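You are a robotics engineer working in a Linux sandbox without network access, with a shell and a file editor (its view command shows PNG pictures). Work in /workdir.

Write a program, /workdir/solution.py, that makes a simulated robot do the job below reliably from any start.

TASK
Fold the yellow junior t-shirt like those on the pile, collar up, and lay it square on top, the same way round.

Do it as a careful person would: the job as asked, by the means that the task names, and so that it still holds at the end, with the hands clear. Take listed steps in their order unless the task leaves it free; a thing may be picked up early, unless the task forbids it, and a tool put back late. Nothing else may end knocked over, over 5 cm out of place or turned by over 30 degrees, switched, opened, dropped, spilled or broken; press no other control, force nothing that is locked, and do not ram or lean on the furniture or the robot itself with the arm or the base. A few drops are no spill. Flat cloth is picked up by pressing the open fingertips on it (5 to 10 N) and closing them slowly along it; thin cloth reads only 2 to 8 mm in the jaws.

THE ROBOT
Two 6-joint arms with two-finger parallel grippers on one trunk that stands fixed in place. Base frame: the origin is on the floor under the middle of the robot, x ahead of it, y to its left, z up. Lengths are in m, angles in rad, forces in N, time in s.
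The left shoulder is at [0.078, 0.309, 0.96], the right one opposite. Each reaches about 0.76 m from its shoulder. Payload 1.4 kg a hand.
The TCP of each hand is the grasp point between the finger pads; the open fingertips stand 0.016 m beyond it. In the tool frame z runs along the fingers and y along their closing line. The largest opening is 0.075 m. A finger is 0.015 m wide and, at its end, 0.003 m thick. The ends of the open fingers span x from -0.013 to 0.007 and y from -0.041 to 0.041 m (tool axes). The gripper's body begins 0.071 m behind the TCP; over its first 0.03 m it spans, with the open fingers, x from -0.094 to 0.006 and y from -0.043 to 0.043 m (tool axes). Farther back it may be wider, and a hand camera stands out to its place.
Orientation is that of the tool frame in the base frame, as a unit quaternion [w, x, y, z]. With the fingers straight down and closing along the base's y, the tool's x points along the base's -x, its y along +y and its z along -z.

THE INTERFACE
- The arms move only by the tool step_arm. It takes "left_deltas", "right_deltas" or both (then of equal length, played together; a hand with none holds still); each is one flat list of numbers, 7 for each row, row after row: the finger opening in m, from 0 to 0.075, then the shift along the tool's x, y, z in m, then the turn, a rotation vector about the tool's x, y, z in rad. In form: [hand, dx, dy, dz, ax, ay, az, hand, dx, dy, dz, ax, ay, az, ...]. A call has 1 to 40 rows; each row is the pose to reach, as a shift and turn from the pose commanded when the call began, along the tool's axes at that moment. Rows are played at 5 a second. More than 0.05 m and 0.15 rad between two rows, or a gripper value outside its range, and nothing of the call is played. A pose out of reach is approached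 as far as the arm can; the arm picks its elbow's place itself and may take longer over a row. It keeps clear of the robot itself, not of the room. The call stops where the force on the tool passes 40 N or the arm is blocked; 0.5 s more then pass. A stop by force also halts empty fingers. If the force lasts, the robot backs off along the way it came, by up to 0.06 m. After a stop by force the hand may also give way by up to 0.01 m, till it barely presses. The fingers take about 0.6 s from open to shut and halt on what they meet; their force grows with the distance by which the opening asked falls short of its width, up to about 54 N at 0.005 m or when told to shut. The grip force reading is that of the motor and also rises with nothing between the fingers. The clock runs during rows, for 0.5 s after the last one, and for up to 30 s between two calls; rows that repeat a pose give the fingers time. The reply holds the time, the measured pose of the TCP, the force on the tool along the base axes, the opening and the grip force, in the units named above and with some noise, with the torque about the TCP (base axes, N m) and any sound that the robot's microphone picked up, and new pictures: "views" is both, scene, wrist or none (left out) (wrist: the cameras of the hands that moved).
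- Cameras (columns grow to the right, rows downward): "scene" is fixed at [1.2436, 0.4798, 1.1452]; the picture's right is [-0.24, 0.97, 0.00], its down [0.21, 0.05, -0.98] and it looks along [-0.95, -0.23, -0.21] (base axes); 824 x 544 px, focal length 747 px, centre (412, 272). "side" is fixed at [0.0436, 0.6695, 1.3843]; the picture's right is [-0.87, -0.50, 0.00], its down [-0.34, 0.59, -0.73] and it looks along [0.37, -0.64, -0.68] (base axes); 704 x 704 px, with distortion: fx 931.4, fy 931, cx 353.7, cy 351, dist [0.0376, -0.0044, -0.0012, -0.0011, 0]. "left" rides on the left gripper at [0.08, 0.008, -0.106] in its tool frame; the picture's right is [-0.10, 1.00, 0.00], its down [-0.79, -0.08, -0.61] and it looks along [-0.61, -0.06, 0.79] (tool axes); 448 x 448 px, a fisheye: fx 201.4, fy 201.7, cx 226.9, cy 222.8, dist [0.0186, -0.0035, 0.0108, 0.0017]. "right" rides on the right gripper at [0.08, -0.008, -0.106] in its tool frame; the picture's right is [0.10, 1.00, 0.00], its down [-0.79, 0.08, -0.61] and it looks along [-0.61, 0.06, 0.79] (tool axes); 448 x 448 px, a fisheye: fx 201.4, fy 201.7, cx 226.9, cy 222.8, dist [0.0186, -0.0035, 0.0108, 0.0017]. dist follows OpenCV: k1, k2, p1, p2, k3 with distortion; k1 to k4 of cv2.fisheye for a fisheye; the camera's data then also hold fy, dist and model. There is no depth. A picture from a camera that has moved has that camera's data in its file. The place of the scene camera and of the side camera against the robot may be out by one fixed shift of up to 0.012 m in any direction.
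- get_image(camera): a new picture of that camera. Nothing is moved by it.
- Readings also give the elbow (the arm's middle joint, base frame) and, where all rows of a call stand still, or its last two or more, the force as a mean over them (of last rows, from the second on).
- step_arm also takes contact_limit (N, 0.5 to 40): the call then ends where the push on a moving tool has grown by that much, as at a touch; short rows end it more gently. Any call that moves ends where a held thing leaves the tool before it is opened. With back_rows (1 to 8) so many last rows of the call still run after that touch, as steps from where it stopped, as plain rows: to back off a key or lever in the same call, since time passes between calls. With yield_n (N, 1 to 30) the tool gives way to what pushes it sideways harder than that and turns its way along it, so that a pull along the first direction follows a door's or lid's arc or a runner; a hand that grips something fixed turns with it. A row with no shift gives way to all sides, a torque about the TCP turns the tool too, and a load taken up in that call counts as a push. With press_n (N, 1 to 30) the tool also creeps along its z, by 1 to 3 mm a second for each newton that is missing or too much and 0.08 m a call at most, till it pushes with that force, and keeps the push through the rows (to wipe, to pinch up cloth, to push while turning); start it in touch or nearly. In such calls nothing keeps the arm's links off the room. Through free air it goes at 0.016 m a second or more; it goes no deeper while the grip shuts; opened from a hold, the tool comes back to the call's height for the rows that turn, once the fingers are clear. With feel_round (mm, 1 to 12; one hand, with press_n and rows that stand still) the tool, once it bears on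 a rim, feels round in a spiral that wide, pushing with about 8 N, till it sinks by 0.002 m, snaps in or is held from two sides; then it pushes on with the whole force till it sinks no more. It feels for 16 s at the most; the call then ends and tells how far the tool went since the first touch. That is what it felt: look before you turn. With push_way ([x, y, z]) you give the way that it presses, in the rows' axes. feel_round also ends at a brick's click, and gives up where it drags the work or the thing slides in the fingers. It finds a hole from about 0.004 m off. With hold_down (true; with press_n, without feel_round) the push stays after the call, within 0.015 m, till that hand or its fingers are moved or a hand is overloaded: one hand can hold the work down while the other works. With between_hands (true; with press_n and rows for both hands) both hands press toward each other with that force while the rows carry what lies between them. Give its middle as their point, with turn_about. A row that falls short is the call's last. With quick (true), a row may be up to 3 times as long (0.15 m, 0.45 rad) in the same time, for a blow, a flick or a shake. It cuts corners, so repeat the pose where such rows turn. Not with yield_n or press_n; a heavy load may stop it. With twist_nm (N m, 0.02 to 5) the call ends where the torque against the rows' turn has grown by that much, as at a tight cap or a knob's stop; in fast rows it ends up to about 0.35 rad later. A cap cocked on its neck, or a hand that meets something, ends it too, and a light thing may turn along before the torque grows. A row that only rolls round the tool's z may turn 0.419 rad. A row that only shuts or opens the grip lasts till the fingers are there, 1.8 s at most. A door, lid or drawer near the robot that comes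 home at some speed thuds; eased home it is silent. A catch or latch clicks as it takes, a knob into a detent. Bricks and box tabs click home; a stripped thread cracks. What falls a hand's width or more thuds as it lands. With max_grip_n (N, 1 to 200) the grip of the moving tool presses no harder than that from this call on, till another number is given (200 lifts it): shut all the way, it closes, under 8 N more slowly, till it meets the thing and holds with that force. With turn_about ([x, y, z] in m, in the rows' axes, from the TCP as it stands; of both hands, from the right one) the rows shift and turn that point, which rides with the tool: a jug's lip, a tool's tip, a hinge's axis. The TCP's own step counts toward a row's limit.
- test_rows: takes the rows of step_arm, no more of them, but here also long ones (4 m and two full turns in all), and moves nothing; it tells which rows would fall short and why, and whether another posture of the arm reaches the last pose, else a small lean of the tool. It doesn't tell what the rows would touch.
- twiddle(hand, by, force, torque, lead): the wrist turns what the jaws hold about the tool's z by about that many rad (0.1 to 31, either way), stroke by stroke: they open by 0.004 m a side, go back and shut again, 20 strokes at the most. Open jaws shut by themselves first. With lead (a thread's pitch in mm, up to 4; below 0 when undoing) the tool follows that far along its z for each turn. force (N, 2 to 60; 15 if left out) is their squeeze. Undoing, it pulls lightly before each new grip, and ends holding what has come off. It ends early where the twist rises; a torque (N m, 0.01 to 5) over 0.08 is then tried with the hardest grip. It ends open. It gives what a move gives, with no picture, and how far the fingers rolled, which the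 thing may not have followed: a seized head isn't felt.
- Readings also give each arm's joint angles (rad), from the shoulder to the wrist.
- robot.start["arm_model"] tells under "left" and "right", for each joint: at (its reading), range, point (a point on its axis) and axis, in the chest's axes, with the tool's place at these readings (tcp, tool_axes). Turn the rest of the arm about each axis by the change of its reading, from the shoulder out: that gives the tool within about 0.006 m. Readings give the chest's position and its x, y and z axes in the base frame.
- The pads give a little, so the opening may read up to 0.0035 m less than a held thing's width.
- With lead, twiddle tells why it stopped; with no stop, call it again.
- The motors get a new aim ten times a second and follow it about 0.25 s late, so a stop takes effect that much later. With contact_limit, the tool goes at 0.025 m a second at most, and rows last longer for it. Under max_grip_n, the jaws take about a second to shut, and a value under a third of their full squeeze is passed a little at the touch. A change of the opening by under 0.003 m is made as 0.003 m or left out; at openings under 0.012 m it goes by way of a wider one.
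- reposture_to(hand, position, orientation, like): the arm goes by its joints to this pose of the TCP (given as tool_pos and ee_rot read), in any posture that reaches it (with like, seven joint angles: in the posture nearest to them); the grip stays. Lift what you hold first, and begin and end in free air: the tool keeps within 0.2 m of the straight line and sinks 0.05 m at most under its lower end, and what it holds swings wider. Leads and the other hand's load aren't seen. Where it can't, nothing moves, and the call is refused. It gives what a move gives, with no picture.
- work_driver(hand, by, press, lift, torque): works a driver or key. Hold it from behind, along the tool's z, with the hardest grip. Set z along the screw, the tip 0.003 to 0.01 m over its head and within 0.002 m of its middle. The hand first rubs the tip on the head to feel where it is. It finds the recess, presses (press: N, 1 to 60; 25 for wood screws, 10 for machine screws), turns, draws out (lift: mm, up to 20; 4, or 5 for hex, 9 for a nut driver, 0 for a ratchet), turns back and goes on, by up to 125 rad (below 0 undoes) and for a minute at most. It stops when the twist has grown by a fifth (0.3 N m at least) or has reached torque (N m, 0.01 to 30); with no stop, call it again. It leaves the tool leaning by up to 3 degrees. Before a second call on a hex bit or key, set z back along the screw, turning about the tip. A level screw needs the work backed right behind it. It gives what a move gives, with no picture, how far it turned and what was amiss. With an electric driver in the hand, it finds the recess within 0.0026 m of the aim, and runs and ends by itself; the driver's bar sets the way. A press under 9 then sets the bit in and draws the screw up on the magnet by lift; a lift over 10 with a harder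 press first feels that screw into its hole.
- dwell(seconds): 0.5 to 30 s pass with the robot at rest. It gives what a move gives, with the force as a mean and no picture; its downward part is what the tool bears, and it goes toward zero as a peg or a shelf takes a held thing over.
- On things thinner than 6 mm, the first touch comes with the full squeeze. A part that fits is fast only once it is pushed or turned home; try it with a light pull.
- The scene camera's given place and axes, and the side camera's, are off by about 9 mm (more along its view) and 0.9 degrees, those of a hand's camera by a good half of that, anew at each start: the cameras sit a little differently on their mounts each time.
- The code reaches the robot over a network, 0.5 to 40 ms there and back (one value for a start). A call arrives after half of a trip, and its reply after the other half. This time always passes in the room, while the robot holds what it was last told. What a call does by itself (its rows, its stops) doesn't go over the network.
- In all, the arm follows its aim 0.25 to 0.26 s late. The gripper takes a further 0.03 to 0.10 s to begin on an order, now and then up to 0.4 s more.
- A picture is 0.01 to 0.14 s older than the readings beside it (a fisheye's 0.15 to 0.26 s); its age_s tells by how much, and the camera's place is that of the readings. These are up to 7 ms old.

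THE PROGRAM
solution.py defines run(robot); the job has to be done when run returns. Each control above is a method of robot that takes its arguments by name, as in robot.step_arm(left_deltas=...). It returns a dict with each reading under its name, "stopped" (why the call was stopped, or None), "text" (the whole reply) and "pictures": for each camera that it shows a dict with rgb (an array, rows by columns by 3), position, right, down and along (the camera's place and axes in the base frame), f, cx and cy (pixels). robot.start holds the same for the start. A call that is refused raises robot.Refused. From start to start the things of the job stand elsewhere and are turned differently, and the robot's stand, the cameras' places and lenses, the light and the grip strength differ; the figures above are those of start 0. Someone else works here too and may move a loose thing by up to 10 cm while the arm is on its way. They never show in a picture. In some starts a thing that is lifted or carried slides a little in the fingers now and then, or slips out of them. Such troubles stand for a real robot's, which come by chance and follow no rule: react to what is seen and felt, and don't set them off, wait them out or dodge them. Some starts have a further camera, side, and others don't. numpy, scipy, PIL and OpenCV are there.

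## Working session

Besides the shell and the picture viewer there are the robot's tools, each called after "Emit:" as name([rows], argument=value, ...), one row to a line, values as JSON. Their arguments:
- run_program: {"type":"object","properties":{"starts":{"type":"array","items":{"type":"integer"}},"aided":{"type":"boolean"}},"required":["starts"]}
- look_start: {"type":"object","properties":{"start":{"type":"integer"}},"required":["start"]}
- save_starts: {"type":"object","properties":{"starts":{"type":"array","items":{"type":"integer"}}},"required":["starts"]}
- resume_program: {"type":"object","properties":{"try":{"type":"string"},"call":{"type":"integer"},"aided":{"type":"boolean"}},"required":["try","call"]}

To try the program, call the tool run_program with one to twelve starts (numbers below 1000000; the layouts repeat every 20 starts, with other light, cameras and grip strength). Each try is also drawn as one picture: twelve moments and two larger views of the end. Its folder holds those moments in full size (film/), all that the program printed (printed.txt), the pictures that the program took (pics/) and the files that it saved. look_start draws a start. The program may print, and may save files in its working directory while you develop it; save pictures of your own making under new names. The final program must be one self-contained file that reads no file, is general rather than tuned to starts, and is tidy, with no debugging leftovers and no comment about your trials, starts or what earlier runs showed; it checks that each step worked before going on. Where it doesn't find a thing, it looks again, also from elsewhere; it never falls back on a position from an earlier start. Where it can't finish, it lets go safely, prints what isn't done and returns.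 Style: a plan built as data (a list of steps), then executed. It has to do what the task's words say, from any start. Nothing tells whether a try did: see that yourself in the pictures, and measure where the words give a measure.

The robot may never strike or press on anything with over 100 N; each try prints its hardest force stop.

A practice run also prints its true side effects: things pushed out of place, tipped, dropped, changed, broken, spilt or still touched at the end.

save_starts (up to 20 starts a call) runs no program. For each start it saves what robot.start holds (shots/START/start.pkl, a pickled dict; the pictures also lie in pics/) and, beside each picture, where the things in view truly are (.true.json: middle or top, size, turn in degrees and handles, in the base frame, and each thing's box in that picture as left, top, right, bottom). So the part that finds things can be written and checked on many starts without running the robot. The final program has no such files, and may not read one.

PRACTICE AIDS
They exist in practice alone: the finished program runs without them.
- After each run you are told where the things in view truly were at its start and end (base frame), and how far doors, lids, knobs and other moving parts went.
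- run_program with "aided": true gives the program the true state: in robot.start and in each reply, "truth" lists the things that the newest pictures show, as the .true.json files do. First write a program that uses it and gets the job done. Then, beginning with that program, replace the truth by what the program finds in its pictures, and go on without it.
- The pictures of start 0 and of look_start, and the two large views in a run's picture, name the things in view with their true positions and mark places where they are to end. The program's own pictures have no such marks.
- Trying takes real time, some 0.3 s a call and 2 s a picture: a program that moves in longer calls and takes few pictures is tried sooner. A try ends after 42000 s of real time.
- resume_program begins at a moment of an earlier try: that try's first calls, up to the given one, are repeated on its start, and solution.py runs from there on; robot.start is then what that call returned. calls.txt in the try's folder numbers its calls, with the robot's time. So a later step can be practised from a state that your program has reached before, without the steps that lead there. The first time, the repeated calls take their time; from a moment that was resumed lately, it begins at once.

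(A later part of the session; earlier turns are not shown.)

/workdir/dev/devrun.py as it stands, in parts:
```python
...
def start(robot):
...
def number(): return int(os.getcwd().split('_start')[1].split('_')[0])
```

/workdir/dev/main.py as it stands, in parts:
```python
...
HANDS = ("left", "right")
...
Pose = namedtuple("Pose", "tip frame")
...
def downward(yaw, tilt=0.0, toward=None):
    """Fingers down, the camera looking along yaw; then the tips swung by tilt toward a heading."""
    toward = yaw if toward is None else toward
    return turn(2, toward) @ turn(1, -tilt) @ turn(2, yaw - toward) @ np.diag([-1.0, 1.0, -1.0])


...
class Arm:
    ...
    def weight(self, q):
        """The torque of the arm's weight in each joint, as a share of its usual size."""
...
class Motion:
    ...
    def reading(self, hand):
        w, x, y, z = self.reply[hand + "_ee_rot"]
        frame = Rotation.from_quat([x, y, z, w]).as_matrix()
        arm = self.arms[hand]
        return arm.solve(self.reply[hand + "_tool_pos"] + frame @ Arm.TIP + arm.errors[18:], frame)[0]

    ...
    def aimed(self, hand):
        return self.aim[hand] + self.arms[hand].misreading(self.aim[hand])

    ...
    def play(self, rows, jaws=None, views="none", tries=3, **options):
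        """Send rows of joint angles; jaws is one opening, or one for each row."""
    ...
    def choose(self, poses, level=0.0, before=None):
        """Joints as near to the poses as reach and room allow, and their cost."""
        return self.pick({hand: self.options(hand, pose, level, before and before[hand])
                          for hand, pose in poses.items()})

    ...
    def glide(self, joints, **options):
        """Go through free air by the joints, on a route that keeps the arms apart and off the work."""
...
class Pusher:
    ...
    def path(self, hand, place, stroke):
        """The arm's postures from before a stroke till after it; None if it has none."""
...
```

```bash
cd /workdir && cat src/e_push.py src/f_site.py src/g_job.py
```

```text
# ---------------------------------------------------------------- pushing the pile back

# A fingertip pushes on a face (0: toward the collar, then on round to the left), so far to the left
# of its middle, over that distance; slant is the pile's sideways share of the way.
Stroke = namedtuple("Stroke", "face side distance slant")
GYRATION = 0.0066  # square of the radius at which the table's friction acts on the pile


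def pushed(place, stroke, share=1.0):
    """Where a stroke, or a share of it, leaves the pile."""
    distance = share * stroke.distance
    swing = -distance * (stroke.side + HALF[stroke.face % 2] * stroke.slant) / GYRATION
    way = place.heading + stroke.face * np.pi / 2 + swing / 2
    chord = (distance * np.sinc(swing / 2 / np.pi))[..., None]
    return Place(place.middle + chord * (unit(way) + stroke.slant[..., None] * unit(way + np.pi / 2)),
                 place.heading + swing)


def contact(place, stroke):
    """Where the fingertip is when it touches the pile, and which way it pushes."""
    way = place.heading + stroke.face * np.pi / 2
    depth = HALF[stroke.face % 2]
    return place.middle - depth[..., None] * unit(way) + stroke.side[..., None] * unit(way + np.pi / 2), way


def misplacement(place, goal):
    return length(place.middle - goal.middle), abs(wrap(place.heading - goal.heading))


def select(record, index):
    return type(record)(*(field[index] for field in record))


class Pusher:
    """Plans strokes on the pile's lowest shirt that take the pile to a goal."""

    # The pile's top, and how far from the arm's base a fingertip can push it, by the angle between
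    # the push and the arm: without and with the folded shirt riding on it.
    ANGLES = rad([0, 45, 60, 75, 90, 105, 120, 150, 180])
    BARE = PILE_TOP + 0.003, [0.74, 0.72, 0.68, 0.68, 0.655, 0.605, 0.515, 0.455, 0.415]
    LADEN = PILE_TOP + 0.04, [0.73, 0.71, 0.66, 0.62, 0.57, 0.49, 0.47, 0.40, 0.38]
    CELL, CELLS = np.array([0.02, 0.02, rad(10)]), np.array([35, 41, 29])  # the grid of places round the goal
    HOPELESS = 8.0
    # The corners of the closed fingertips, and the rest of the hand: fingers, body, rail, camera and wrist.
    FINGERTIPS = np.column_stack(combinations([-0.005, 0.01], [-0.004, 0.004], [0.0]))
    HAND = np.array([(x, side * y, -z) for side in (-1, 1) for x, y, z in [
        *((x, 0.006, z) for z in (0.025, 0.045, 0.065, 0.087) for x in (0.01, -0.01 - 0.93 * z)),
        (0.01, 0.043, 0.087), (-0.091, 0.043, 0.087), (-0.037, 0.068, 0.116), (-0.105, 0, 0.116),
        (0.075, 0.02, 0.1), (0.105, 0.02, 0.125), (-0.041, 0.04, 0.18)]])

    def __init__(self, arms, table, goal, load, obstacle=None):
        """Work out, for a grid of places, the cost of getting to the goal from each."""
        self.arms, self.table, self.goal, self.obstacle = arms, table, goal, obstacle
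        self.top, self.reach = load
        x, y, swing = combinations(*((np.arange(n) - n // 2) * cell for n, cell in zip(self.CELLS, self.CELL)))
        places = Place(goal.middle + np.column_stack([x, y, 0 * x]), goal.heading + swing)
        usable = np.nonzero((table.depth(places.middle) > 0.08) & (abs(places.middle[:, 0] - 0.5) < 0.26))[0]
        moves = []
        for stroke in map(Stroke._make, zip(*self.strokes(5, [0.02, 0.05, 0.095]))):
            costs = self.cost(select(places, usable), stroke).min(0)
            starts = usable[np.isfinite(costs)]
            moves.append((starts.astype(np.int32), costs[np.isfinite(costs)].astype(np.float32),
                          self.cells(pushed(select(places, starts), stroke))))
        values = self.untidiness(places)
        for _ in range(14):
            self.values = ndimage.gaussian_filter(values.reshape(self.CELLS), 0.4)
            for starts, costs, ends in moves:
                values[starts] = np.minimum(values[starts], costs + self.lookup(ends))

    @staticmethod
    def strokes(sides, distances):
        """Strokes that keep well away from the pile's corners."""
        face, side, distance, slant = combinations(np.arange(4), np.linspace(-1, 1, sides), distances, [-0.2, 0, 0.2])
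        strokes = Stroke(face, side * (HALF[1 - face % 2] - 0.048), distance, slant)
        return select(strokes, abs(pushed(Place(0, 0), strokes).heading) < 0.85)

    def cells(self, places):
        offsets = np.column_stack([(places.middle - self.goal.middle)[:, :2], wrap(places.heading - self.goal.heading)])
        return (offsets / self.CELL + self.CELLS // 2).T.astype(np.float32)

    def lookup(self, cells):
        return ndimage.map_coordinates(self.values, cells, order=1, cval=self.HOPELESS)

    def untidiness(self, place):
        """The cost of leaving the pile at a place."""
        away, askew = misplacement(place, self.goal)
        error = (away / 0.022) ** 2 + (askew / 0.2) ** 2
        return np.minimum(0.2 * error + 0.1 * error ** 2, self.HOPELESS)

    def remaining(self, places):
        """The cost of getting to the goal from each place."""
        return np.minimum(self.untidiness(places), self.lookup(self.cells(places)))

    def cost(self, place, stroke):
        """The cost of strokes for each hand."""
        margins, trespass = 1.0, 0.0
        for share in (0, 1):
            now = pushed(place, stroke, share)
            tip, way = contact(now, stroke)
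            offsets = tip - [[at(self.arms[hand].base, 0)] for hand in HANDS]
            for margin in (self.table.depth(now.middle) - 0.08, self.table.depth(tip - 0.03 * unit(way)),
                           tip[:, 0] - 0.24 - 0.1 * np.maximum(0, np.cos(way)),
                           np.interp(abs(wrap(way - bearing(offsets))), self.ANGLES, self.reach) - length(offsets)):
                margins = np.minimum(margins, margin)
            if self.obstacle:
                points = np.concatenate([pile_points(now)[..., [0, 2, 6, 8], :], (tip - 0.03 * unit(way))[:, None]], 1)
                trespass += np.maximum(0, self.obstacle.depth(points).max(1) + 0.01)
        return np.where(margins < 0, np.inf,
                        0.13 + 10 * stroke.distance ** 2 + 6 * np.maximum(0, 0.02 - margins) + 10 * trespass)

    def next_stroke(self, place):
        """The best stroke, with its hand and path; None if the pile is best left where it is."""
        strokes = self.strokes(13, np.arange(0.012, 0.1, 0.012))
        totals = self.cost(place, strokes) + self.remaining(pushed(place, strokes))
        for side, index in zip(*np.unravel_index(np.argsort(totals, axis=None)[:150], totals.shape)):
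            if totals[side, index] < self.untidiness(place):
                path = self.path(HANDS[side], place, select(strokes, index))
                if path is not None:
                    return HANDS[side], select(strokes, index), path
        return None

    def postures(self, hand, tip, way):
        """Postures, with their costs, in which the closed fingertips alone touch the pile, and only its lowest shirt."""
        arm = self.arms[hand]
        heading = bearing(tip - arm.base)
        yaw, tilt, lean = combinations(rad(np.arange(-110, 111, 10)), rad([13, 20, 28, 38]), rad(np.arange(-10, 51, 10)))
        frames = spin(-tilt[:, None] * unit(way + np.pi / 2)) @ downward(heading + yaw, lean, heading)
        ends, body = (points @ frames.transpose(0, 2, 1) for points in (self.FINGERTIPS, self.HAND))
        leading = ends[np.arange(len(ends)), (ends @ unit(way)).argmax(1)]
        lowest = ends[..., 2].min(1)
        q, _ = solved = arm.solve(tip - np.column_stack([leading[:, :2], lowest]), frames)
        freedom = arm.freedom(*solved, arm.pose(q).tip, frames)
        heights = body[..., 2] - lowest[:, None]
        behind = np.minimum(*((leading[:, None] - body) @ unit(way + error) for error in (-0.2, 0.2)))
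        clearance = np.minimum(np.maximum(TABLE + heights - self.top - 0.01, behind - 0.2 * heights), heights - 0.008).min(1)
        fault = 40 * np.maximum(0, 0.08 - freedom) + 300 * np.maximum(0, np.maximum(-clearance, leading[:, 2] - lowest - 0.009))
        return q, fault + 0.2 * (1 + frames[:, 2, 2]) + 30 * np.maximum(0, 0.003 - clearance)

    def path(self, hand, place, stroke):
        """The arm's postures from before a stroke till after it; None if it has none."""
        tips, ways = contact(pushed(place, stroke, np.array([0, 0, 0.25, 0.5, 0.75, 1, 1])), stroke)
        ahead = np.array([-0.025, 0, 0.006, 0.006, 0.006, 0.006, -0.022])
        layers = []
        for tip, way in zip(tips + ahead[:, None] * unit(ways) + (TABLE + 0.006) * UP, ways):
            q, cost = self.postures(hand, tip, way)
            q, cost = q[cost < 0.8], cost[cost < 0.8]
            if not len(q):
                return None
            totals = cost[None] + (layers[-1][2][:, None] + ((q - layers[-1][0][:, None]) ** 2).sum(-1) if layers else 0)
            layers.append((q, totals.argmin(0), totals.min(0)))
        choice, path = layers[-1][2].argmin(), []
        for q, came_from, _ in layers[::-1]:
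            path.insert(0, q[choice])
            choice = came_from[choice]
        return np.array(path) if abs(np.diff(path, axis=0)).max() < 0.9 else None
# ---------------------------------------------------------------- where the shirt is laid

# A way of laying down what hangs from both hands, which stand abreast. The path gives distance ahead,
# height and forward tilt of the fingers, from a place on that level; the last two give the area covered.
Laying = namedtuple("Laying", "width lean level path extent half_width")

BY_SLEEVES = Laying(0.42, 10, TABLE, [(-0.04, 0.44, 0), (-0.08, 0.34, 0), (0.19, 0.07, 0), (0.23, 0.035, 0)], (0, 0.3), 0.2)
BY_HEM = Laying(0.31, 10, TABLE, [(0.25, 0.47, 0), (0.4, 0.44, 0), (0.38, 0.38, 0), (0.03, 0.05, 0), (0, 0.02, 0)],
                (0, 0.4), 0.22)
IN_HALF = Laying(0.28, 10, TABLE, [(0.12, 0.3, 0), (0.17, 0.26, 0), (0.14, 0.21, 0), (-0.075, 0.04, 30), (-0.11, 0.015, 40)],
                 (-0.11, 0.14), 0.22)
BY_SIDE = Laying(0.17, 22, TABLE, [(-0.09, 0.05, 0), (-0.02, 0.2, 0), (0.02, 0.36, 0)], (0, 0), 0)
ON_PILE = Laying(0.175, 18, PILE_TOP, [(-0.05, 0.33, 45), (-0.03, 0.27, 50), (0.07, 0.2, 50), (0.125, 0.155, 50),
                                       (0.085, 0.135, 50), (-0.02, 0.07, 55), (-0.06, 0.035, 55)], (0, 0), 0)


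def waypoints(laying, place):
    return [abreast(at(place.middle + ahead * unit(place.heading), laying.level + height), place.heading,
                    laying.width, rad(laying.lean), rad(tilt)) for ahead, height, tilt in laying.path]


def crosswise(place):
    """The same place, facing the shirt's right side."""
    return Place(place.middle, place.heading - np.pi / 2)


def side_grip(place):
    """The hands on the left fold line of the shirt folded in half."""
    return abreast(at(place.middle + 0.098 * unit(place.heading + np.pi / 2), TABLE), place.heading - np.pi / 2,
                   0.165, rad(22))


def strain(motion, path, grip=None):
    """How hard it is for the arms to go along a path and to pinch with given poses."""
    costs = np.array([motion.choose(poses)[1] for poses in path])
    total = 0.04 * costs.sum() + np.maximum(0, costs - 3.2).sum() + costs[-1]
    return total + (2 * motion.choose(grip, level=8)[1] if grip else 0)


def places(xs, ys, headings):
    x, y, heading = combinations(xs, ys, rad(headings))
    return Place(np.column_stack([x, y, 0 * x]), heading)


def overlap(laying, sites, pile):
    """How far the area covered at each site reaches into the pile's room."""
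    local = (pile_points(pile) - sites.middle[:, None]) @ turn(2, sites.heading)
    inside = np.minimum(np.minimum(local[..., 0] - laying.extent[0], laying.extent[1] - local[..., 0]),
                        laying.half_width - abs(local[..., 1]))
    return np.maximum(0, inside.max(1) + 0.02)


def cheapest(costs, further):
    """The index whose cost, with its further cost, is the least."""
    best = np.inf, None
    for i in np.argsort(costs):
        if costs[i] < best[0]:
            best = min(best, (costs[i] + further(i), i))
    return best[1]


def spreading_site(motion, table, piles, laying, borne, grip):
    """Where the shirt's near end is best laid: it needs the table from so far ahead, and is taken up so far ahead."""
    sites = places(np.arange(0.28, 0.56, 0.03), np.arange(-0.2, 0.33, 0.04), np.arange(-15, 61, 15))
    costs = 30 * np.maximum(0, -table.depth(rectangle(sites, borne, grip + 0.15, 0.19)).min(1))
    costs += sum(40 * overlap(laying, sites, pile) for pile in piles)
    costs += 3 * abs(sites.middle[:, 0] + grip - 0.36) + 4 * (sites.middle[:, 1] - 0.08) ** 2 + 0.6 * sites.heading ** 2

    def effort(i):
        site = select(sites, i)
        path = waypoints(laying, site)
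        return strain(motion, [path[1], path[-1]],
                      abreast(at(site.middle + grip * unit(site.heading), TABLE), site.heading, 0.28, rad(10)))

    return select(sites, cheapest(costs, effort))


def folding_sites(motion, table, pusher):
    """Places for the shirt folded in half and for the pile beside it, where both arms work best."""
    halves = places(np.arange(0.44, 0.59, 0.035), np.arange(-0.1, 0.19, 0.04), [35, 45, 55])
    overhang = np.maximum(0, -table.depth(rectangle(halves, -0.1, 0.2, 0.14)).min(1))
    half_costs = 30 * overhang
    for i in np.nonzero(overhang < 0.04)[0]:
        site = select(halves, i)
        half_costs[i] += strain(motion, [waypoints(IN_HALF, site)[k] for k in (1, -1)], side_grip(site))
    half_costs[overhang >= 0.04] = np.inf
    piles = places(np.arange(0.37, 0.59, 0.03), np.arange(-0.36, 0.37, 0.04), [50, 60, 70, 80])
    pile_costs = np.where(table.depth(piles.middle) > 0.1, pusher.remaining(piles) + (piles.middle[:, 1] > 0), np.inf)
    pairs = np.array([half_costs + 40 * overlap(IN_HALF, halves, pile) for pile in map(Place._make, zip(*piles))])
    pile_costs += pairs.min(1)
    best = np.inf, None
    for i in np.argsort(pile_costs):
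        if pile_costs[i] < best[0]:
            path = waypoints(ON_PILE, crosswise(select(piles, i)))
            best = min(best, (pile_costs[i] + strain(motion, [path[k] for k in (0, 3, -1)]), i))
    return select(halves, pairs[best[1]].argmin()), select(piles, best[1]), best[0]
# ---------------------------------------------------------------- the job

# Where the right hand looks round at first (the left mirrors it): fingertip, yaw, tilt, way of the tilt.
SURVEY = [((0.42, -0.14, 0.97), 0, 0, 0), ((0.50, -0.26, 0.98), 95, 15, 0), ((0.56, -0.24, 1.08), 15, 50, 15),
          ((0.60, -0.20, 0.95), -60, 35, 10), ((0.33, -0.20, 0.93), 50, 20, 100), ((0.42, -0.36, 0.97), -105, 0, 0),
          ((0.42, -0.42, 0.99), -15, 20, -105)]


# How cloth is pinched (lean of the fingers, their opening) and drawn taut (step in width, pull on the hands).
Hold = namedtuple("Hold", "lean jaws stride tension")
SLEEVES, HEM, SIDES = Hold(36, 0.05, 0.05, 0.028), Hold(10, 0.035, 0.03, 0.02), Hold(10, 0.05, 0.02, 0.018)


def other(hand):
    return HANDS[hand == "left"]


class Job:
    log = hook = staticmethod(lambda *a: None)  # DEV

    def __init__(self, robot):
        self.motion = Motion(robot)
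        self.arms = self.motion.arms
        self.lenses = {hand: Lens(robot.start["pictures"][hand], self.arms[hand].pose(self.motion.reading(hand)))
                       for hand in HANDS}
        self.calibration = Calibration(self.arms)
        self.table = self.shirt = None  # outlines
        self.pile = self.home = None  # where the pile is, and where it belongs
        self.half_site = self.pile_site = None  # where the shirt is folded in half, and the pile waits for it
        self.way_back = None  # plans the pushes that take the pile home
        self.top_print = None  # once the shirt is on the pile: the pile's place as seen from the shirt's

    # ---- looking

    def photograph(self, joints, hands=None):
        """Go to these joints and take a picture with each of the hands."""
        self.motion.jaws.update(dict.fromkeys(joints, Lens.JAWS))
        self.motion.glide(joints, hold=2, views="wrist")
        readings = {hand: self.motion.reading(hand) for hand in HANDS}
        views = [View(hand, self.lenses[hand], self.motion.reply["pictures"][hand]["rgb"], readings, self.arms)
                 for hand in hands or joints]
        self.calibration.place(views)
        for view in views:
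            self.calibration.add(view)
        return views

    def look(self, points, spots):
        """Look at points from above a spot for each hand; a hand with none keeps out of the way."""
        options = {hand: self.lenses[hand].vantages(arm, points, spots[hand]) if hand in spots
                   else (arm.parked[None], np.zeros(1)) for hand, arm in self.arms.items()}
        return self.photograph(self.motion.pick(options)[0], spots)

    def nearer_hand(self, point):
        return min(HANDS, key=lambda hand: length(point - self.arms[hand].base))

    def tie(self, sights, z):
        for part in (1, 2):
            self.calibration.tie([sight.view for sight in sights], [sight[part] for sight in sights], z)
        self.calibration.fit()

    def survey(self):
        """Look all round: find the arms' errors, the pile, the table and the loose shirt."""
        views = []
        for tip, yaw, tilt, toward in SURVEY:
            poses = {hand: Pose(np.array(tip) * [1, side, 1], downward(rad(side * yaw), rad(tilt), rad(side * toward)))
                     for hand, side in zip(HANDS, (-1, 1))}
            views += self.photograph(self.motion.choose(poses)[0])
        self.calibration.fit()
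        sights = agreeing(prints(views, PRINT_LEVEL), PRINT_LEVEL)
        if not sights:
            raise Setback("the pile is not in sight")
        self.tie(sights, PRINT_LEVEL)
        self.pile = place_of(sights, PRINT_LEVEL)
        self.table = find_table(views, self.pile.middle)
        self.middle = self.loose_cloth(views, Plot(self.pile.middle, 0.7, 0.005)).mean(0)
        self.find_pile(both=True)
        self.choose_sites()

    def choose_sites(self):
        self.way_back = Pusher(self.arms, self.table, self.pile, Pusher.LADEN)
        self.half_site, self.pile_site, _ = folding_sites(self.motion, self.table, self.way_back)

    def loose_cloth(self, views, plot):
        """The points of the largest patch of cloth on the table that is not the pile."""
        cloth = plot.cloth(views, TABLE + 0.004) & (self.table.depth(plot.points) > -0.06)
        cloth &= Outline(pile_points(self.pile)).depth(plot.points) < -0.012
        labels, count = ndimage.label(ndimage.binary_opening(cloth, disc(round(0.004 / plot.cell))))
        points = plot.points[labels == 1 + np.bincount(labels.ravel(), minlength=2)[1:].argmax()]
        if len(points) * plot.cell ** 2 < 0.01:
            raise Setback("the loose shirt is not in sight")
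        return points

    def look_round(self, reach):
        """Look at the loose shirt from four sides."""
        points = at(self.middle, TABLE) + np.vstack([reach * unit(np.arange(8) * np.pi / 4), np.zeros(3)])
        self.calibration.forget_shirts()
        views = []
        for way in rad([45, 135]):
            views += self.look(points, {"left": self.middle + 0.14 * unit(way), "right": self.middle - 0.14 * unit(way)})
        self.calibration.fit()
        return views

    def find_shirt(self, reach):
        views = self.look_round(reach)
        self.shirt = Shape(views, self.middle, self.table, self.pile)
        self.middle = self.shirt.middle
        return views

    # ---- the shirt

    def take(self, spots, jaws, least=0.0008):
        """Pinch the cloth at a spot for each hand."""
        self.motion.jaws.update(dict.fromkeys(HANDS, jaws))
        self.motion.hover(spots)
        self.motion.pinch(spots, jaws)
        self.check_hold(least)

    def check_hold(self, least=0.0008):
        for hand in HANDS:
            if self.motion.opening(hand) < least:
                raise Setback(f"the {hand} hand holds too little cloth")

    def hang_and_lay(self, left, right, hold, laying, site):
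        """Pinch the cloth at two spots, lift it, draw it taut by feel, and lay it down."""
        width = length(left - right)
        spots = abreast(at((left + right) / 2, TABLE), bearing(left - right) - np.pi / 2, width, rad(hold.lean))
        self.take(spots, hold.jaws)
        path = [{hand: Pose(tip + height * UP, frame) for hand, (tip, frame) in spots.items()} for height in (0.02, 0.14)]
        while width < 0.56:
            self.motion.carry(path + waypoints(laying._replace(width=width), site)[:1])
            excess = self.motion.tension() - hold.tension
            self.log('   width %.3f tension %.3f' % (width, excess + hold.tension))
            if excess > -0.008:
                width -= np.clip(excess / 0.6, -0.02, 0.04)
                break
            path, width = [], width + hold.stride
        self.check_hold()
        self.hook('hang')
        self.motion.carry(waypoints(laying._replace(width=width), site))
        self.check_hold()
        self.motion.let_go(HANDS)
        self.middle = site.middle + np.mean(laying.extent) * unit(site.heading)
        self.heading = site.heading

    def open_out(self):
        """Hang the shirt up by a cuff and the point farthest from it, and lay it down with the hem toward the robot."""
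        site = spreading_site(self.motion, self.table, [self.pile], BY_SLEEVES, -0.02, 0.02)
        self.find_shirt(0.12)
        self.hook('heap')
        corner, along, inward = self.shirt.cuff()
        far = self.shirt.farthest(corner)
        spots = corner + 0.03 * along + 0.017 * inward, far + 0.011 * (corner - far) / length(corner - far)
        self.hang_and_lay(*sorted(spots, key=lambda spot: -spot[1]), SLEEVES, BY_SLEEVES, site)

    def spread(self):
        """Hang the shirt up by its hem, and lay it out flat with the collar away from the robot."""
        site = spreading_site(self.motion, self.table, [self.pile, self.pile_site], BY_HEM, 0.08, 0.19)
        self.find_shirt(0.18)
        self.hook('hem')
        left, right = self.shirt.end(self.heading)
        across = (left - right) / length(left - right)
        inward = np.cross(across, UP)
        self.hang_and_lay(left + 0.02 * (inward - across), right + 0.02 * (inward + across), HEM, BY_HEM, site)

    def find_print(self, reach, z):
        """Look at the shirt; gives the place that its print tells, square to the shirt's near edge."""
        sights = agreeing([sight for sight in prints(self.find_shirt(reach), z)
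                           if length(sight.view.ground(sight.flag, z) - self.middle) < 0.14], z)
        self.hook('print')
        if not sights:
            raise Setback("the print does not show")
        self.log('   print', place_of(sights, z), self.shirt.squared(place_of(sights, z)))
        return self.shirt.squared(place_of(sights, z))

    def fold_in_half(self):
        """Lift the shirt by the line across its middle, and lay it down with the collar half on top."""
        middle, heading = self.find_print(0.2, TABLE + 0.004)
        line = crosswise(Place(middle - 0.12 * unit(heading), heading))
        left, right = (line.middle + edge * unit(line.heading) for edge in self.shirt.span(line, 0.02) + np.array([0.022, -0.022]))
        self.hang_and_lay(left, right, SIDES, IN_HALF, self.half_site)

    def fold_onto_pile(self):
        """Lift the shirt by one fold line, so that this side falls behind, and lay it on the pile over the other."""
        seen = self.find_print(0.17, TABLE + 0.015)
        back, front = self.shirt.span(seen, 0.08)
        half = Place(seen.middle + (back + front) / 2 * unit(seen.heading), seen.heading)
        self.log('   half', back, front)
        self.take(side_grip(half), 0.07)
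        self.motion.carry(waypoints(BY_SIDE, crosswise(half)) + waypoints(ON_PILE, crosswise(self.pile))[:1])
        self.check_hold()
        self.hook('hang')
        self.motion.carry(waypoints(ON_PILE, crosswise(self.pile))[1:], 0.11)
        self.motion.let_go(HANDS, 0.025)

    def inspect(self):
        """Look how the folded shirt lies on the pile."""
        self.middle, z = self.pile.middle, PILE_TOP + 0.025
        sights = agreeing(prints(self.look_round(0.15), z), z)
        self.hook('laid')
        if not sights:
            raise Setback("the print does not show")
        seen = place_of(sights, z)
        self.top_print = (self.pile.middle - seen.middle) @ turn(2, seen.heading), wrap(self.pile.heading - seen.heading)
        self.log('   top print', self.top_print)

    # ---- the pile

    def find_pile(self, both=False):
        """Look where the pile has got to, from further sides if need be."""
        z = PRINT_LEVEL if self.top_print is None else PILE_TOP + 0.02
        middle, hand = self.pile.middle, self.nearer_hand(self.pile.middle)
        points = rectangle(self.pile, -0.09, 0.04, 0.07) + z * UP
        self.calibration.forget_shirts()
        for aside in ([0, 0, 0], [0.1, -0.08, 0], [-0.1, -0.08, 0], [0, 0.12, 0]):
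            views = self.look(points, {hand: middle + aside})
            if both:
                views += self.look(points, {other(hand): middle + aside})
            sights = agreeing([sight for sight in prints(views, z)
                               if length(sight.view.ground(sight.flag, z) - at(middle, z)) < 0.16], z)
            if sights:
                if len(sights) > 1 and self.top_print is None:
                    self.tie(sights, z)
                seen = place_of(sights, z)
                offset, swing = self.top_print or (np.zeros(3), 0)
                self.pile = Place(seen.middle + turn(2, seen.heading) @ offset, seen.heading + swing)
                return
        raise Setback("the pile is not in sight")

    def push_pile(self, pusher):
        """Push the pile, stroke by stroke, till no stroke takes it nearer to its goal."""
        for _ in range(18):
            best = pusher.next_stroke(self.pile)
            if not best:
                break
            hand, stroke, path = best
            self.motion.jaws[hand] = 0.002
            self.motion.hover({hand: self.arms[hand].pose(path[0])}, park=True)
            self.motion.carry([{hand: self.arms[hand].pose(path[0])}], 0.1)
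            self.motion.sweep(hand, np.vstack([self.motion.aimed(hand), path]), 0.06)
            self.motion.rise([hand])
            self.pile = pushed(self.pile, stroke)
            self.log('   stroke', hand, stroke, self.pile)
            self.find_pile()
            self.hook('pushed')
        away, askew = misplacement(self.pile, pusher.goal)
        if away > 0.045 or askew > rad(25):
            raise Setback("the pile is not where it should be")

    def fetch_pile(self):
        """Slide the pile to where both hands can lay the shirt on it."""
        if self.home is None:
            before = self.pile
            self.find_pile()
            self.home = self.pile
            if misplacement(before, self.home)[0] > 0.015:
                self.choose_sites()
        self.find_shirt(0.2)
        self.push_pile(Pusher(self.arms, self.table, self.pile_site, Pusher.BARE, Outline(flat(self.shirt.rim[::25]))))
        self.find_pile(both=True)

    def return_pile(self):
        self.push_pile(self.way_back)
```

```bash
cd /workdir && cat dev/devrun.py dev/surv.py dev/t_plan.py dev/shape.py dev/strokes.py dev/ed.py dev/build.py; cat /tmp/tabs.py
```

```text
"""dev only: checkpoints and logging around the job"""
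import sys,os,glob,pickle,copyreg,time,traceback; sys.path.insert(0,'/workdir/dev')
import main
from main import *
from spy import Spy,log
np.set_printoptions(precision=3,suppress=True,linewidth=200)
def P(p): return '(%.3f %.3f %.0f)'%(*p.middle[:2],np.degrees(wrap(p.heading)))
def truth(job):
    T=job.motion.robot.truth or []
    sh=[t for t in T if t['name'].startswith('yellow')]; pl=sorted([t for t in T if t['name'].startswith('folded')],key=lambda t:-t['centre'][2])
    return (sh[0] if sh else None),(Place(at(pl[0]['centre'],0),rad(pl[0]['yaw']+90)) if pl else None)
class Pk(pickle.Pickler):
    def __init__(s,f,keep): super().__init__(f); s.keep=keep
    def reducer_override(s,o):
        if isinstance(o,Spy): return (type(None),())
        if isinstance(o,View) and not any(o is k for k in s.keep): return (copyreg._reconstructor,(View,object,None),{k:v for k,v in o.__dict__.items() if k not in('rgb','clear','yellow','red','green')})
        return NotImplemented
def key(r): return '%.1f_%.3f_%.3f'%(r['clock'],r['left_tool_pos'][0],r['right_tool_pos'][1])
def save(job,tag,extra=None,keep=8):
    r=job.motion.reply; job.motion.reply={k:v for k,v in r.items() if k!='pictures'}
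    with open(f'ck_{tag}_{key(r)}.pkl','wb') as f: Pk(f,job.calibration.views[-keep:]).dump((job,extra,job.motion.robot.n,job.motion.robot.truth))
    job.motion.reply=r; log(f'== CK {tag} call {job.motion.robot.n} t={r["clock"]}')
def start(robot):
    spy=Spy(robot)
    if robot.start['clock']==0: return Job(spy),None
    s=os.getcwd().split('_start')[1]; c=[]
    for f in glob.glob(f'/workdir/runs/*_start{s}/ck_*.pkl'):
        t,x,y=map(float,f[:-4].split('_')[-3:]); c.append((abs(t-robot.start['clock'])*.002+abs(x-robot.start['left_tool_pos'][0])+abs(y-robot.start['right_tool_pos'][1]),-os.path.getmtime(f),f))
    d,_,f=min(c); job,extra,spy.n,_=pickle.load(open(f,'rb')); log('resumed',f,d)
    job.motion.robot=spy; job.motion.reply=robot.start
    return job,extra
def load(run,tag):
    f=sorted(glob.glob(f'/workdir/runs/{run}/ck_{tag}_*.pkl'),key=os.path.getmtime)[-1]; job,extra,n,T=pickle.load(open(f,'rb'))
    class R: truth=T
    for a in job.arms.values():
        if len(a.errors)==18: a.errors=np.r_[a.errors,0,0,0]; a.nominal_base=a.__dict__.pop('base')
    job.motion.robot=R; return job,extra
def L(job): return [(*t['centre'][:2],(t['yaw']+270)%360-180) for t in sorted([t for t in job.motion.robot.truth if t['name'].startswith('folded')],key=lambda t:-t['centre'][2])]
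def layers(job): return ' '.join('(%.3f %.3f %.0f)'%l for l in L(job))

def brief(job):
    sh,_=truth(job)
    return 'open %.2f hem %s sleeves %s neck %s'%(sh['lies_open'],*[np.array(sh['own_corners'])[k:k+2].tolist() for k in(0,2)],sh['neck'])+' corners %s top %s'%(sh['corners'],sh['top_z']) if sh else '-'
def hook(job,tag):
    if tag=='hang': job.motion.robot.get_image(camera='scene')
    elif tag=='pushed': log('  pile',P(job.pile),'true',layers(job)); return
    else: log('  truth',brief(job),'pile',P(job.pile),layers(job))
    job.count=getattr(job,'count',0)+1; save(job,tag+(str(job.count) if tag=='hang' else ''),keep=4)
Job.log=staticmethod(log); Job.hook=hook

def steps(job,*names):
    try:
        for n in names: log('>>',n); getattr(job,n)()
        log('>> done')
    except Exception as e:
        log('>> FAILED',repr(e),traceback.format_exc()[-600:])
    import resource; log('mem',resource.getrusage(0).ru_maxrss//1024,'cpu',round(time.process_time()))
def number(): return int(os.getcwd().split('_start')[1].split('_')[0])
import sys,glob,pickle,time; sys.path.insert(0,'/workdir/dev')
from main import *
from geo import sheet
np.set_printoptions(precision=2,suppress=True,linewidth=200)
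def survey(s,keep=None):
    D,T=pickle.load(open(glob.glob(f'/workdir/runs/05[67]_start{s}/survey.pkl')[0],'rb'))
    arms={h:Arm(h) for h in HANDS}; C=Calibration(arms); L={}
    for i,(h,c,q) in enumerate(D):
        if keep and i//2 not in keep: continue
        c['rgb']=cv2.imdecode(c['rgb'],1); L.setdefault(h,None); L[h]=L[h] or Lens(c,arms[h].pose(q[h])); C.add(View(h,L[h],c['rgb'],q,arms),True)
    C.fit()
    sh=[t for t in T if t['name'].startswith('yellow')][0]; pl=sorted([t for t in T if t['name'].startswith('folded')],key=lambda t:-t['centre'][2])[0]
    return C,sh,pl
if __name__=='__main__':
    t=time.time(); C,sh,pl=survey(int(sys.argv[1])); print(time.time()-t,len(C.links))
    ims=[]
    for v in C.views:
        im=v.rgb.copy(); im[~v.clear]=im[~v.clear]*.6+[0,0,100]
        for m,c in((v.yellow,(255,0,255)),(v.red,(0,255,255)),(v.green,(255,255,255))): im[m&~ndimage.binary_erosion(m)]=c
        ims.append(im)
    sheet(ims,5,'/workdir/v/s.png',380)
from surv import *
class M(Motion):
    def __init__(s,arms): s.arms=arms; s.aim={h:arms[h].parked for h in HANDS}
P=lambda p:'(%.2f %.2f %d)'%(*p.middle[:2],np.degrees(p.heading))
import os
def get(s):
    f=f'/tmp/tab{s}.pkl'
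    if not os.path.exists(f):
        C,sh,pl=survey(s); pile=Place(at(pl['centre'],0),rad(pl['yaw']+90)); pickle.dump((C.arms,find_table(C.views,pile.middle),pile,sh),open(f,'wb'))
    return pickle.load(open(f,'rb'))
if __name__=='__main__':
  for s in map(int,sys.argv[1:]):
    arms,T,pile,sh=get(s); m=M(arms)
    t=time.time(); pu=Pusher(arms,T,pile); t0=time.time()-t; t=time.time(); A,B,c=folding_sites(m,T,pu); t=time.time()-t
    out=f'{s} pile {P(pile)} A {P(A)} B {P(B)} cost {c:.2f} back {pu.remaining(Place(B.middle[None],B.heading[None]))[0]:.2f} {t0:.0f}+{t:.0f}s '
    p=B; L=[]; t=time.time()
    for k in range(10):
        r=pu.next_stroke(p)
        if r is None: break
        h,st,_=r; L.append('%s%d:%.2f'%(h[0],st.face,st.distance)); p=pushed(p,st)
    d,an=misplacement(p,pile); out+=f'{" ".join(L)} left {d:.3f} {np.degrees(an):.0f} {time.time()-t:.0f}s'
    print(out,flush=True)
#!/usr/bin/env python3
"""shape.py RUN tag starts reach size nviews: top views at a checkpoint"""
from devrun import *
from geo import sheet
ims=[]; n=int(sys.argv[6]) if len(sys.argv)>6 else 4; R=float(sys.argv[4])
for s in sys.argv[3].split(','):
    try: job,_=load(f'{int(sys.argv[1]):03d}_start{s}',sys.argv[2])
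    except IndexError: continue
    sh,pl=truth(job); Pl=Plot(job.middle,R,R/200); V=job.calibration.views[-4:]; m=Pl.cloth(V,.742)
    cov=[-(v.sample(v.clear,Pl.points+.745*UP)*m).sum()/m.sum()+.3*length(at(v.position-job.middle,0)) for v in V]
    for k in (np.argsort(cov)[:n] if n<4 else range(4)):
        v=V[k]; im=v.sample(v.rgb,Pl.points+.745*UP).astype('u1'); im[m&~ndimage.binary_erosion(m)]=(255,0,255)
        for k,p in enumerate(list(sh['own_corners'])+[sh['neck']]):
            i,j=((np.array(p)-Pl.points[0,0])[:2]/Pl.cell).astype(int); cv2.circle(im,(int(j),int(i)),3,[(0,0,0),(0,0,0),(255,0,0),(0,0,255),(255,255,255)][k],-1)
        im=im[::-1,::-1].copy(); cv2.putText(im,s+v.hand[0]+' %.2f %.2f'%tuple(job.middle[:2]),(5,18),0,.6,(255,255,255),2); ims.append(im)
sheet(ims,4,'/workdir/v/s.png',int(sys.argv[5]))
#!/usr/bin/env python3
"""strokes.py RUN starts: planned against true pile strokes"""
import sys,re,glob; sys.path.insert(0,'/workdir/dev')
from devrun import *
num=r'-?\d+\.?\d*(?:e-?\d+)?'
for s in sys.argv[2].split(','):
    T=open(f'/workdir/runs/{int(sys.argv[1]):03d}_start{s}/log.txt').read().replace('np.float64','').replace('np.int64','').split('\n'); last=None; calls=[]
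    for l in T:
        if l.startswith('  ['): calls.append(l)
        if l.startswith('   stroke'):
            v=list(map(float,re.findall(num,l))); h=l.split()[1]; st=v[:4]; c=calls[-2]
        tr=re.findall(r'\((%s) (%s) (%s)\)'%(num,num,num),l)
        if (l.startswith('  pile') or l.startswith('  truth')) and len(tr)==4:
            now=np.array(tr,float)
            if l.startswith('  pile') and last is not None:
                way=rad(last[3,2])+st[0]*np.pi/2; d=now[1:]-last[1:]
                tip=last[3,:2]-HALF[int(st[0])%2]*unit(way)[:2]+st[1]*unit(way+np.pi/2)[:2]; off=tip-[.06,.3 if h=='left' else -.3]
                pl=np.degrees(pushed(Place(np.zeros(3),0.),Stroke(*map(np.array,(int(st[0]),*st[1:])))).heading)
                print(s,h[0],'f%d s%+.3f d%.3f sl%+.1f'%tuple(st),'r %.2f a %3.0f'%(length(off),np.degrees(abs(wrap(way-bearing(off))))),'| top %.3f %3.0f bottom %.3f %3.0f plan %3.0f'%(d[0,:2]@unit(way)[:2],d[0,2],d[2,:2]@unit(way)[:2],d[2,2],pl),'SHEAR' if abs(d[0,2]-d[2,2])>2.5 or length(d[0,:2]-d[2,:2])>.008 else '')
            last=now
def sub(p,*pairs):
    p='/workdir/src/'+p; s=open(p).read()
    for a,b in zip(pairs[::2],pairs[1::2]):
        assert s.count(a)==1,(p,a,s.count(a))
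        s=s.replace(a,b)
    open(p,'w').write(s)
def between(p,a,b,new):
    p='/workdir/src/'+p; s=open(p).read(); assert s.count(a)==1,(a,s.count(a)); i=s.index(a); j=s.index(b,i+1) if b else len(s)
    open(p,'w').write(s[:i]+new+s[j:])
"""join src/*.py into dev/main.py"""
import glob
s='\n\n'.join(open(f).read() for f in sorted(glob.glob('/workdir/src/*.py')))
open('/workdir/dev/main.py','w').write(s)
import sys; sys.path.insert(0,'/workdir/dev')
from t_plan import *
for s in range(20):
    try: os.remove(f'/tmp/tab{s}.pkl')
    except OSError: pass
    try: get(s)
    except Exception as e: print(s,repr(e))
```

```bash
cd /workdir && sed -i 's/,q,arms),True)/,q,arms))/' dev/surv.py && python3 dev/build.py && (nohup python3 /tmp/tabs.py > /tmp/tabs.log 2>&1 &) ; cat dev/spy.py; ls runs | grep 067; grep -n -A14 '>> fetch_pile' runs/067_start16/log.txt | cut -c1-260; python3 dev/strokes.py 67 $(ls runs | grep 067_ | sed 's/.*start//' | tr '\n' ',' | sed 's/,$//') | head -70
```

```text
"""dev only: robot proxy that logs calls and keeps pictures"""
import time,pickle,zlib,numpy as np
def log(*a):
    with open('log.txt','a') as f: print(*a,file=f)
class Spy:
    def __init__(s,robot): s.r=robot; s.start=robot.start; s.Refused=robot.Refused; s.m=None; s.n=0; s.truth=robot.start.get('truth')
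    def __getattr__(s,name):
        f=getattr(s.r,name)
        def call(**kw):
            t=time.time(); o=f(**kw); s.n+=1
            if o.get('truth'): s.truth=o['truth']
            if 'clock' in o and name!='test_rows':
                rows=max([len(v)//7 for k,v in kw.items() if k.endswith('_deltas')]+[0])
                log(f"  [{s.n}] {name} t={o['clock']} real={time.time()-t:.0f} rows={rows} stop={o.get('stopped')}",
                  *[f"{h[0]}:{np.round(o[h+'_tool_pos'],3).tolist()} F{np.round(o.get(h+'_mean force',o[h+'_force'])).astype(int).tolist()} g{o[h+'_opening']}" for h in('left','right') if h+'_deltas' in kw or kw.get('hand')==h])
                for l in o['text'].split('\n'):
                    if any(k in l for k in('out of reach','short','sound','thud')): log('     !',l[:300])
            return o
        return call
067_start1
067_start10
067_start13
067_start14
067_start16
067_start18
067_start2
067_start3
067_start5
067_start6
57:>> fetch_pile
58-  [42] step_arm t=119.0 real=5 rows=18 stop=None l:[0.346, 0.412, 0.977] F[4, 1, 1] g0.0152 r:[0.492, -0.254, 0.93] F[7, 1, 1] g0.015
59-  [43] step_arm t=122.3 real=4 rows=13 stop=None l:[0.52, 0.187, 1.061] F[-4, 1, -3] g0.0152 r:[0.42, -0.016, 1.083] F[2, 2, 1] g0.015
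60-  [44] step_arm t=124.3 real=3 rows=6 stop=None l:[0.466, 0.131, 1.051] F[4, -2, 3] g0.0152 r:[0.516, -0.058, 1.043] F[5, 3, 2] g0.015
61-  [45] step_arm t=144.8 real=13 rows=20 stop=None l:[0.46, -0.193, 0.908] F[3, -2, 0] g0.0022 r:[0.369, -0.422, 0.978] F[-2, 2, 0] g0.015
62-  [46] step_arm t=147.0 real=2 rows=8 stop=None l:[0.458, -0.195, 0.763] F[-4, 5, 2] g0.0022
63-  [47] step_arm t=149.3 real=4 rows=9 stop=None l:[0.427, -0.24, 0.755] F[5, -5, -2] g0.0022
64-  [48] step_arm t=151.2 real=1 rows=7 stop=None l:[0.427, -0.235, 0.902] F[6, -7, 0] g0.0022
65-   stroke left Stroke(face=np.int64(3), side=np.float64(-0.04433333333333334), distance=np.float64(0.024), slant=np.float64(-0.2)) Place(middle=array([ 0.482, -0.363,  0.   ]), heading=np.float64(0.15906189579170965))
66-  [49] step_arm t=155.6 real=5 rows=19 stop=None l:[0.345, 0.408, 0.973] F[4, 2, 2] g0.0152 r:[0.478, -0.446, 0.94] F[-6, 3, -2] g0.015
67-  pile (0.483 -0.355 5) true (0.483 -0.355 5) (0.484 -0.351 7) (0.491 -0.356 3)
68-  [50] step_arm t=157.6 real=2 rows=5 stop=None l:[0.344, 0.408, 0.973] F[3, 1, 0] g0.0152 r:[0.553, -0.488, 0.916] F[4, -3, 0] g0.008
69-  [51] step_arm t=159.7 real=2 rows=8 stop=None r:[0.557, -0.488, 0.776] F[-1, 1, 0] g0.0026
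70-  [52] step_arm t=163.8 real=10 rows=18 stop=None r:[0.562, -0.322, 0.779] F[0, -1, 5] g0.0024
71-  [53] step_arm t=165.8 real=3 rows=7 stop=None r:[0.559, -0.327, 0.918] F[10, -1, 0] g0.0026
1 r f1 s+0.011 d0.072 sl+0.0 r 0.49 a 127 | top 0.058 -10 bottom 0.052 -10 plan  -7 
1 r f1 s-0.055 d0.072 sl+0.2 r 0.51 a 110 | top 0.055  23 bottom 0.063  25 plan  23 SHEAR
1 r f1 s-0.044 d0.060 sl+0.0 r 0.49 a 125 | top 0.043  20 bottom 0.040  18 plan  23 
1 r f0 s-0.046 d0.036 sl+0.0 r 0.34 a  59 | top 0.031  15 bottom 0.027  14 plan  15 
1 l f2 s-0.039 d0.048 sl-0.2 r 0.65 a  81 | top 0.026   3 bottom 0.026   3 plan  26 
1 r f2 s-0.046 d0.036 sl-0.2 r 0.43 a 138 | top 0.021   8 bottom 0.020   7 plan  22 
1 r f2 s-0.023 d0.036 sl-0.2 r 0.43 a 127 | top 0.030  11 bottom 0.026  12 plan  14 
1 r f0 s-0.031 d0.048 sl+0.2 r 0.43 a 100 | top 0.041  10 bottom 0.042  10 plan   3 
10 l f3 s-0.067 d0.060 sl-0.2 r 0.61 a  34 | top 0.061  45 bottom 0.058  43 plan  44 
10 r f2 s-0.046 d0.060 sl-0.2 r 0.44 a 144 | top 0.041  19 bottom 0.039  20 plan  36 
10 r f2 s-0.046 d0.024 sl-0.2 r 0.38 a 122 | top 0.009  -1 bottom 0.011  -1 plan  14 
10 r f2 s-0.039 d0.036 sl-0.2 r 0.39 a 120 | top 0.029  17 bottom 0.023  17 plan  19 SHEAR
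10 r f0 s-0.031 d0.084 sl+0.2 r 0.44 a 113 | top 0.072  11 bottom 0.072  12 plan   6 
10 r f0 s+0.046 d0.012 sl+0.2 r 0.35 a 120 | top 0.008  -3 bottom 0.008  -4 plan  -7 
13 l f3 s-0.011 d0.060 sl-0.2 r 0.59 a  66 | top 0.050   7 bottom 0.048   7 plan  16 
13 r f1 s-0.067 d0.072 sl+0.2 r 0.49 a  84 | top 0.052  33 bottom 0.051  22 plan  30 SHEAR
13 l f3 s-0.067 d0.036 sl-0.2 r 0.52 a  28 | top 0.036  22 bottom 0.039  21 plan  27 
13 r f3 s-0.067 d0.012 sl-0.2 r 0.37 a  78 | top 0.008   3 bottom 0.007   3 plan   9 
13 l f2 s-0.031 d0.060 sl-0.2 r 0.66 a 105 | top 0.040  15 bottom 0.029  12 plan  28 SHEAR
13 l f2 s+0.008 d0.096 sl-0.2 r 0.68 a  90 | top 0.090  19 bottom 0.087  19 plan  13 
13 l f2 s+0.046 d0.012 sl-0.2 r 0.70 a  64 | top 0.003  -1 bottom 0.003  -2 plan  -2 
13 l f2 s+0.046 d0.012 sl-0.2 r 0.71 a  66 | top 0.003  -2 bottom 0.004  -1 plan  -2 
14 r f3 s+0.033 d0.036 sl+0.2 r 0.25 a  74 | top 0.039 -12 bottom 0.038 -13 plan -16 
14 r f1 s+0.033 d0.096 sl-0.2 r 0.33 a 139 | top 0.077 -12 bottom 0.074 -12 plan -12 
14 r f1 s-0.011 d0.084 sl-0.2 r 0.31 a 111 | top 0.068  25 bottom 0.080  26 plan  22 SHEAR
14 l f3 s-0.033 d0.096 sl+0.2 r 0.57 a  11 | top 0.090  19 bottom 0.099  20 plan  12 SHEAR
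14 r f1 s-0.067 d0.036 sl-0.2 r 0.45 a 140 | top 0.033  23 bottom 0.040  23 plan  27 
14 r f0 s-0.023 d0.060 sl+0.0 r 0.31 a  89 | top 0.051  16 bottom 0.049  14 plan  12 
16 l f3 s-0.044 d0.024 sl-0.2 r 0.68 a  41 | top 0.017   9 bottom 0.009   8 plan  13 SHEAR
16 r f1 s-0.067 d0.096 sl+0.2 r 0.52 a 109 | top 0.068  38 bottom 0.050  27 plan  40 SHEAR
16 r f1 s-0.044 d0.024 sl-0.2 r 0.49 a 128 | top 0.015   4 bottom 0.018   5 plan  13 
16 r f2 s-0.046 d0.012 sl-0.2 r 0.47 a 159 | top 0.001   2 bottom 0.000   0 plan   7 
16 l f2 s-0.046 d0.012 sl-0.2 r 0.67 a  98 | top 0.000   0 bottom 0.000   0 plan   7 
16 r f2 s-0.046 d0.012 sl-0.2 r 0.47 a 159 | top 0.001   0 bottom 0.000   0 plan   7 
16 l f3 s-0.033 d0.012 sl-0.2 r 0.62 a   5 | top 0.006   2 bottom 0.001   1 plan   5 
18 l f2 s-0.046 d0.048 sl-0.2 r 0.66 a  83 | top 0.038  15 bottom 0.033  12 plan  29 SHEAR
18 r f0 s-0.046 d0.060 sl+0.2 r 0.61 a  79 | top 0.048  15 bottom 0.038  11 plan  12 SHEAR
18 r f0 s+0.046 d0.048 sl+0.2 r 0.54 a  85 | top 0.044 -23 bottom 0.042 -22 plan -29 
18 l f2 s+0.023 d0.096 sl-0.2 r 0.70 a  86 | top 0.078   0 bottom 0.074  -2 plan  -0 
18 l f2 s+0.000 d0.024 sl+0.0 r 0.69 a  82 | top 0.004   0 bottom 0.005   0 plan   0 
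18 l f2 s-0.008 d0.012 sl+0.2 r 0.68 a  81 | top 0.001   0 bottom 0.001   0 plan  -2 
18 l f2 s-0.008 d0.012 sl+0.2 r 0.68 a  81 | top 0.001  -1 bottom 0.001   0 plan  -2 
2 r f3 s-0.067 d0.048 sl-0.2 r 0.37 a 129 | top 0.041  30 bottom 0.036  29 plan  36 
2 r f1 s-0.067 d0.060 sl-0.2 r 0.47 a 113 | top 0.051  34 bottom 0.039  28 plan  44 SHEAR
2 r f0 s-0.046 d0.036 sl-0.2 r 0.32 a  55 | top 0.034  19 bottom 0.037  20 plan  22 
3 r f1 s+0.033 d0.036 sl+0.2 r 0.52 a 116 | top 0.030 -13 bottom 0.038 -14 plan -16 SHEAR
3 r f3 s+0.033 d0.096 sl-0.2 r 0.56 a 103 | top 0.078 -17 bottom 0.071 -14 plan -12 SHEAR
3 r f1 s-0.055 d0.096 sl+0.2 r 0.54 a  92 | top 0.074  37 bottom 0.073  35 plan  30 
3 r f1 s+0.044 d0.012 sl+0.2 r 0.49 a 120 | top 0.006  -3 bottom 0.003  -3 plan  -7 
3 r f1 s-0.011 d0.036 sl+0.2 r 0.53 a 114 | top 0.019   2 bottom 0.021   3 plan  -2 
3 r f1 s-0.022 d0.072 sl+0.2 r 0.54 a 114 | top 0.059   2 bottom 0.053   2 plan   2 
3 r f1 s-0.044 d0.060 sl+0.2 r 0.54 a 110 | top 0.052  18 bottom 0.064  17 plan  13 SHEAR
3 r f1 s-0.022 d0.096 sl+0.2 r 0.50 a 119 | top 0.085   3 bottom 0.083   4 plan   3 
3 r f1 s-0.033 d0.024 sl+0.2 r 0.47 a 114 | top 0.017   8 bottom 0.012   8 plan   3 
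3 r f3 s-0.067 d0.036 sl-0.2 r 0.32 a  82 | top 0.032  22 bottom 0.027  23 plan  27 
3 l f2 s-0.046 d0.084 sl+0.0 r 0.66 a  86 | top 0.069  25 bottom 0.054  18 plan  34 SHEAR
3 r f2 s-0.046 d0.012 sl-0.2 r 0.40 a 126 | top 0.017   1 bottom 0.017   1 plan   7 
3 r f0 s-0.046 d0.024 sl+0.2 r 0.43 a  92 | top 0.016   4 bottom 0.009   2 plan   5 SHEAR
5 r f1 s-0.044 d0.096 sl+0.0 r 0.49 a 116 | top 0.072  33 bottom 0.067  34 plan  37 
5 l f2 s-0.046 d0.012 sl-0.2 r 0.64 a  88 | top 0.001   0 bottom 0.001   0 plan   7 
5 l f2 s-0.046 d0.012 sl-0.2 r 0.64 a  88 | top 0.000   0 bottom 0.000   0 plan   7 
5 l f2 s-0.046 d0.012 sl-0.2 r 0.64 a  88 | top 0.000   0 bottom 0.001   1 plan   7 
5 l f2 s-0.046 d0.012 sl-0.2 r 0.64 a  87 | top 0.001   1 bottom 0.000   0 plan   7 
5 l f2 s-0.046 d0.012 sl-0.2 r 0.64 a  87 | top 0.000   0 bottom 0.000   0 plan   7 
5 r f0 s-0.046 d0.012 sl-0.2 r 0.35 a  62 | top 0.012   6 bottom 0.009   5 plan   7 
5 l f2 s-0.046 d0.012 sl-0.2 r 0.63 a  82 | top 0.002   0 bottom 0.002   0 plan   7 
5 l f2 s-0.046 d0.012 sl-0.2 r 0.63 a  82 | top 0.000   0 bottom 0.000   0 plan   7 
5 r f2 s-0.046 d0.012 sl-0.2 r 0.44 a 147 | top 0.004   1 bottom 0.003   0 plan   7 
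6 l f3 s+0.067 d0.036 sl-0.2 r 0.68 a  45 | top 0.033 -10 bottom 0.009  -6 plan -15 SHEAR
6 l f3 s+0.033 d0.012 sl-0.2 r 0.67 a  48 | top 0.006  -2 bottom 0.005  -2 plan  -1 
```

```bash
cd /workdir && cat > solution.py <<'EOF'
import sys; sys.path.insert(0,'/workdir/dev')
from devrun import *
def run(robot):
    job,_=start(robot); m=job.motion; D=[]
    rng=np.random.default_rng(number())
    for tip in [(.42,.2,.9),(.62,.15,.9),(.35,.3,.88)]:
        poses={h:Pose(np.array(tip)*[1,s,1],downward(0,rad(20))) for h,s in zip(HANDS,(1,-1))}
        m.glide(m.choose(poses)[0],hold=2)
        q0={h:m.aimed(h) for h in HANDS}
        for rep in range(2):
            d={h:rng.choice([-1,1],6)*np.array([.008,.008,.012,.02,.02,.03]) for h in HANDS}
            for k in [1,2,3,4,3,2,1,0]:
                m.play({h:[q0[h]+k*d[h]] for h in HANDS})
                D.append({h:(m.aim[h].copy(),m.reading(h),m.arms[h].weight(m.aim[h])) for h in HANDS})
    pickle.dump(D,open('fr.pkl','wb'))
EOF
cat /tmp/tabs.log; ls /tmp/tab*.pkl
```

```text
/tmp/tab0.pkl
/tmp/tab1.pkl
/tmp/tab10.pkl
/tmp/tab11.pkl
/tmp/tab12.pkl
/tmp/tab13.pkl
/tmp/tab14.pkl
/tmp/tab15.pkl
/tmp/tab16.pkl
/tmp/tab17.pkl
/tmp/tab18.pkl
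/tmp/tab19.pkl
/tmp/tab2.pkl
/tmp/tab3.pkl
/tmp/tab4.pkl
/tmp/tab5.pkl
/tmp/tab6.pkl
/tmp/tab7.pkl
/tmp/tab8.pkl
/tmp/tab9.pkl
```

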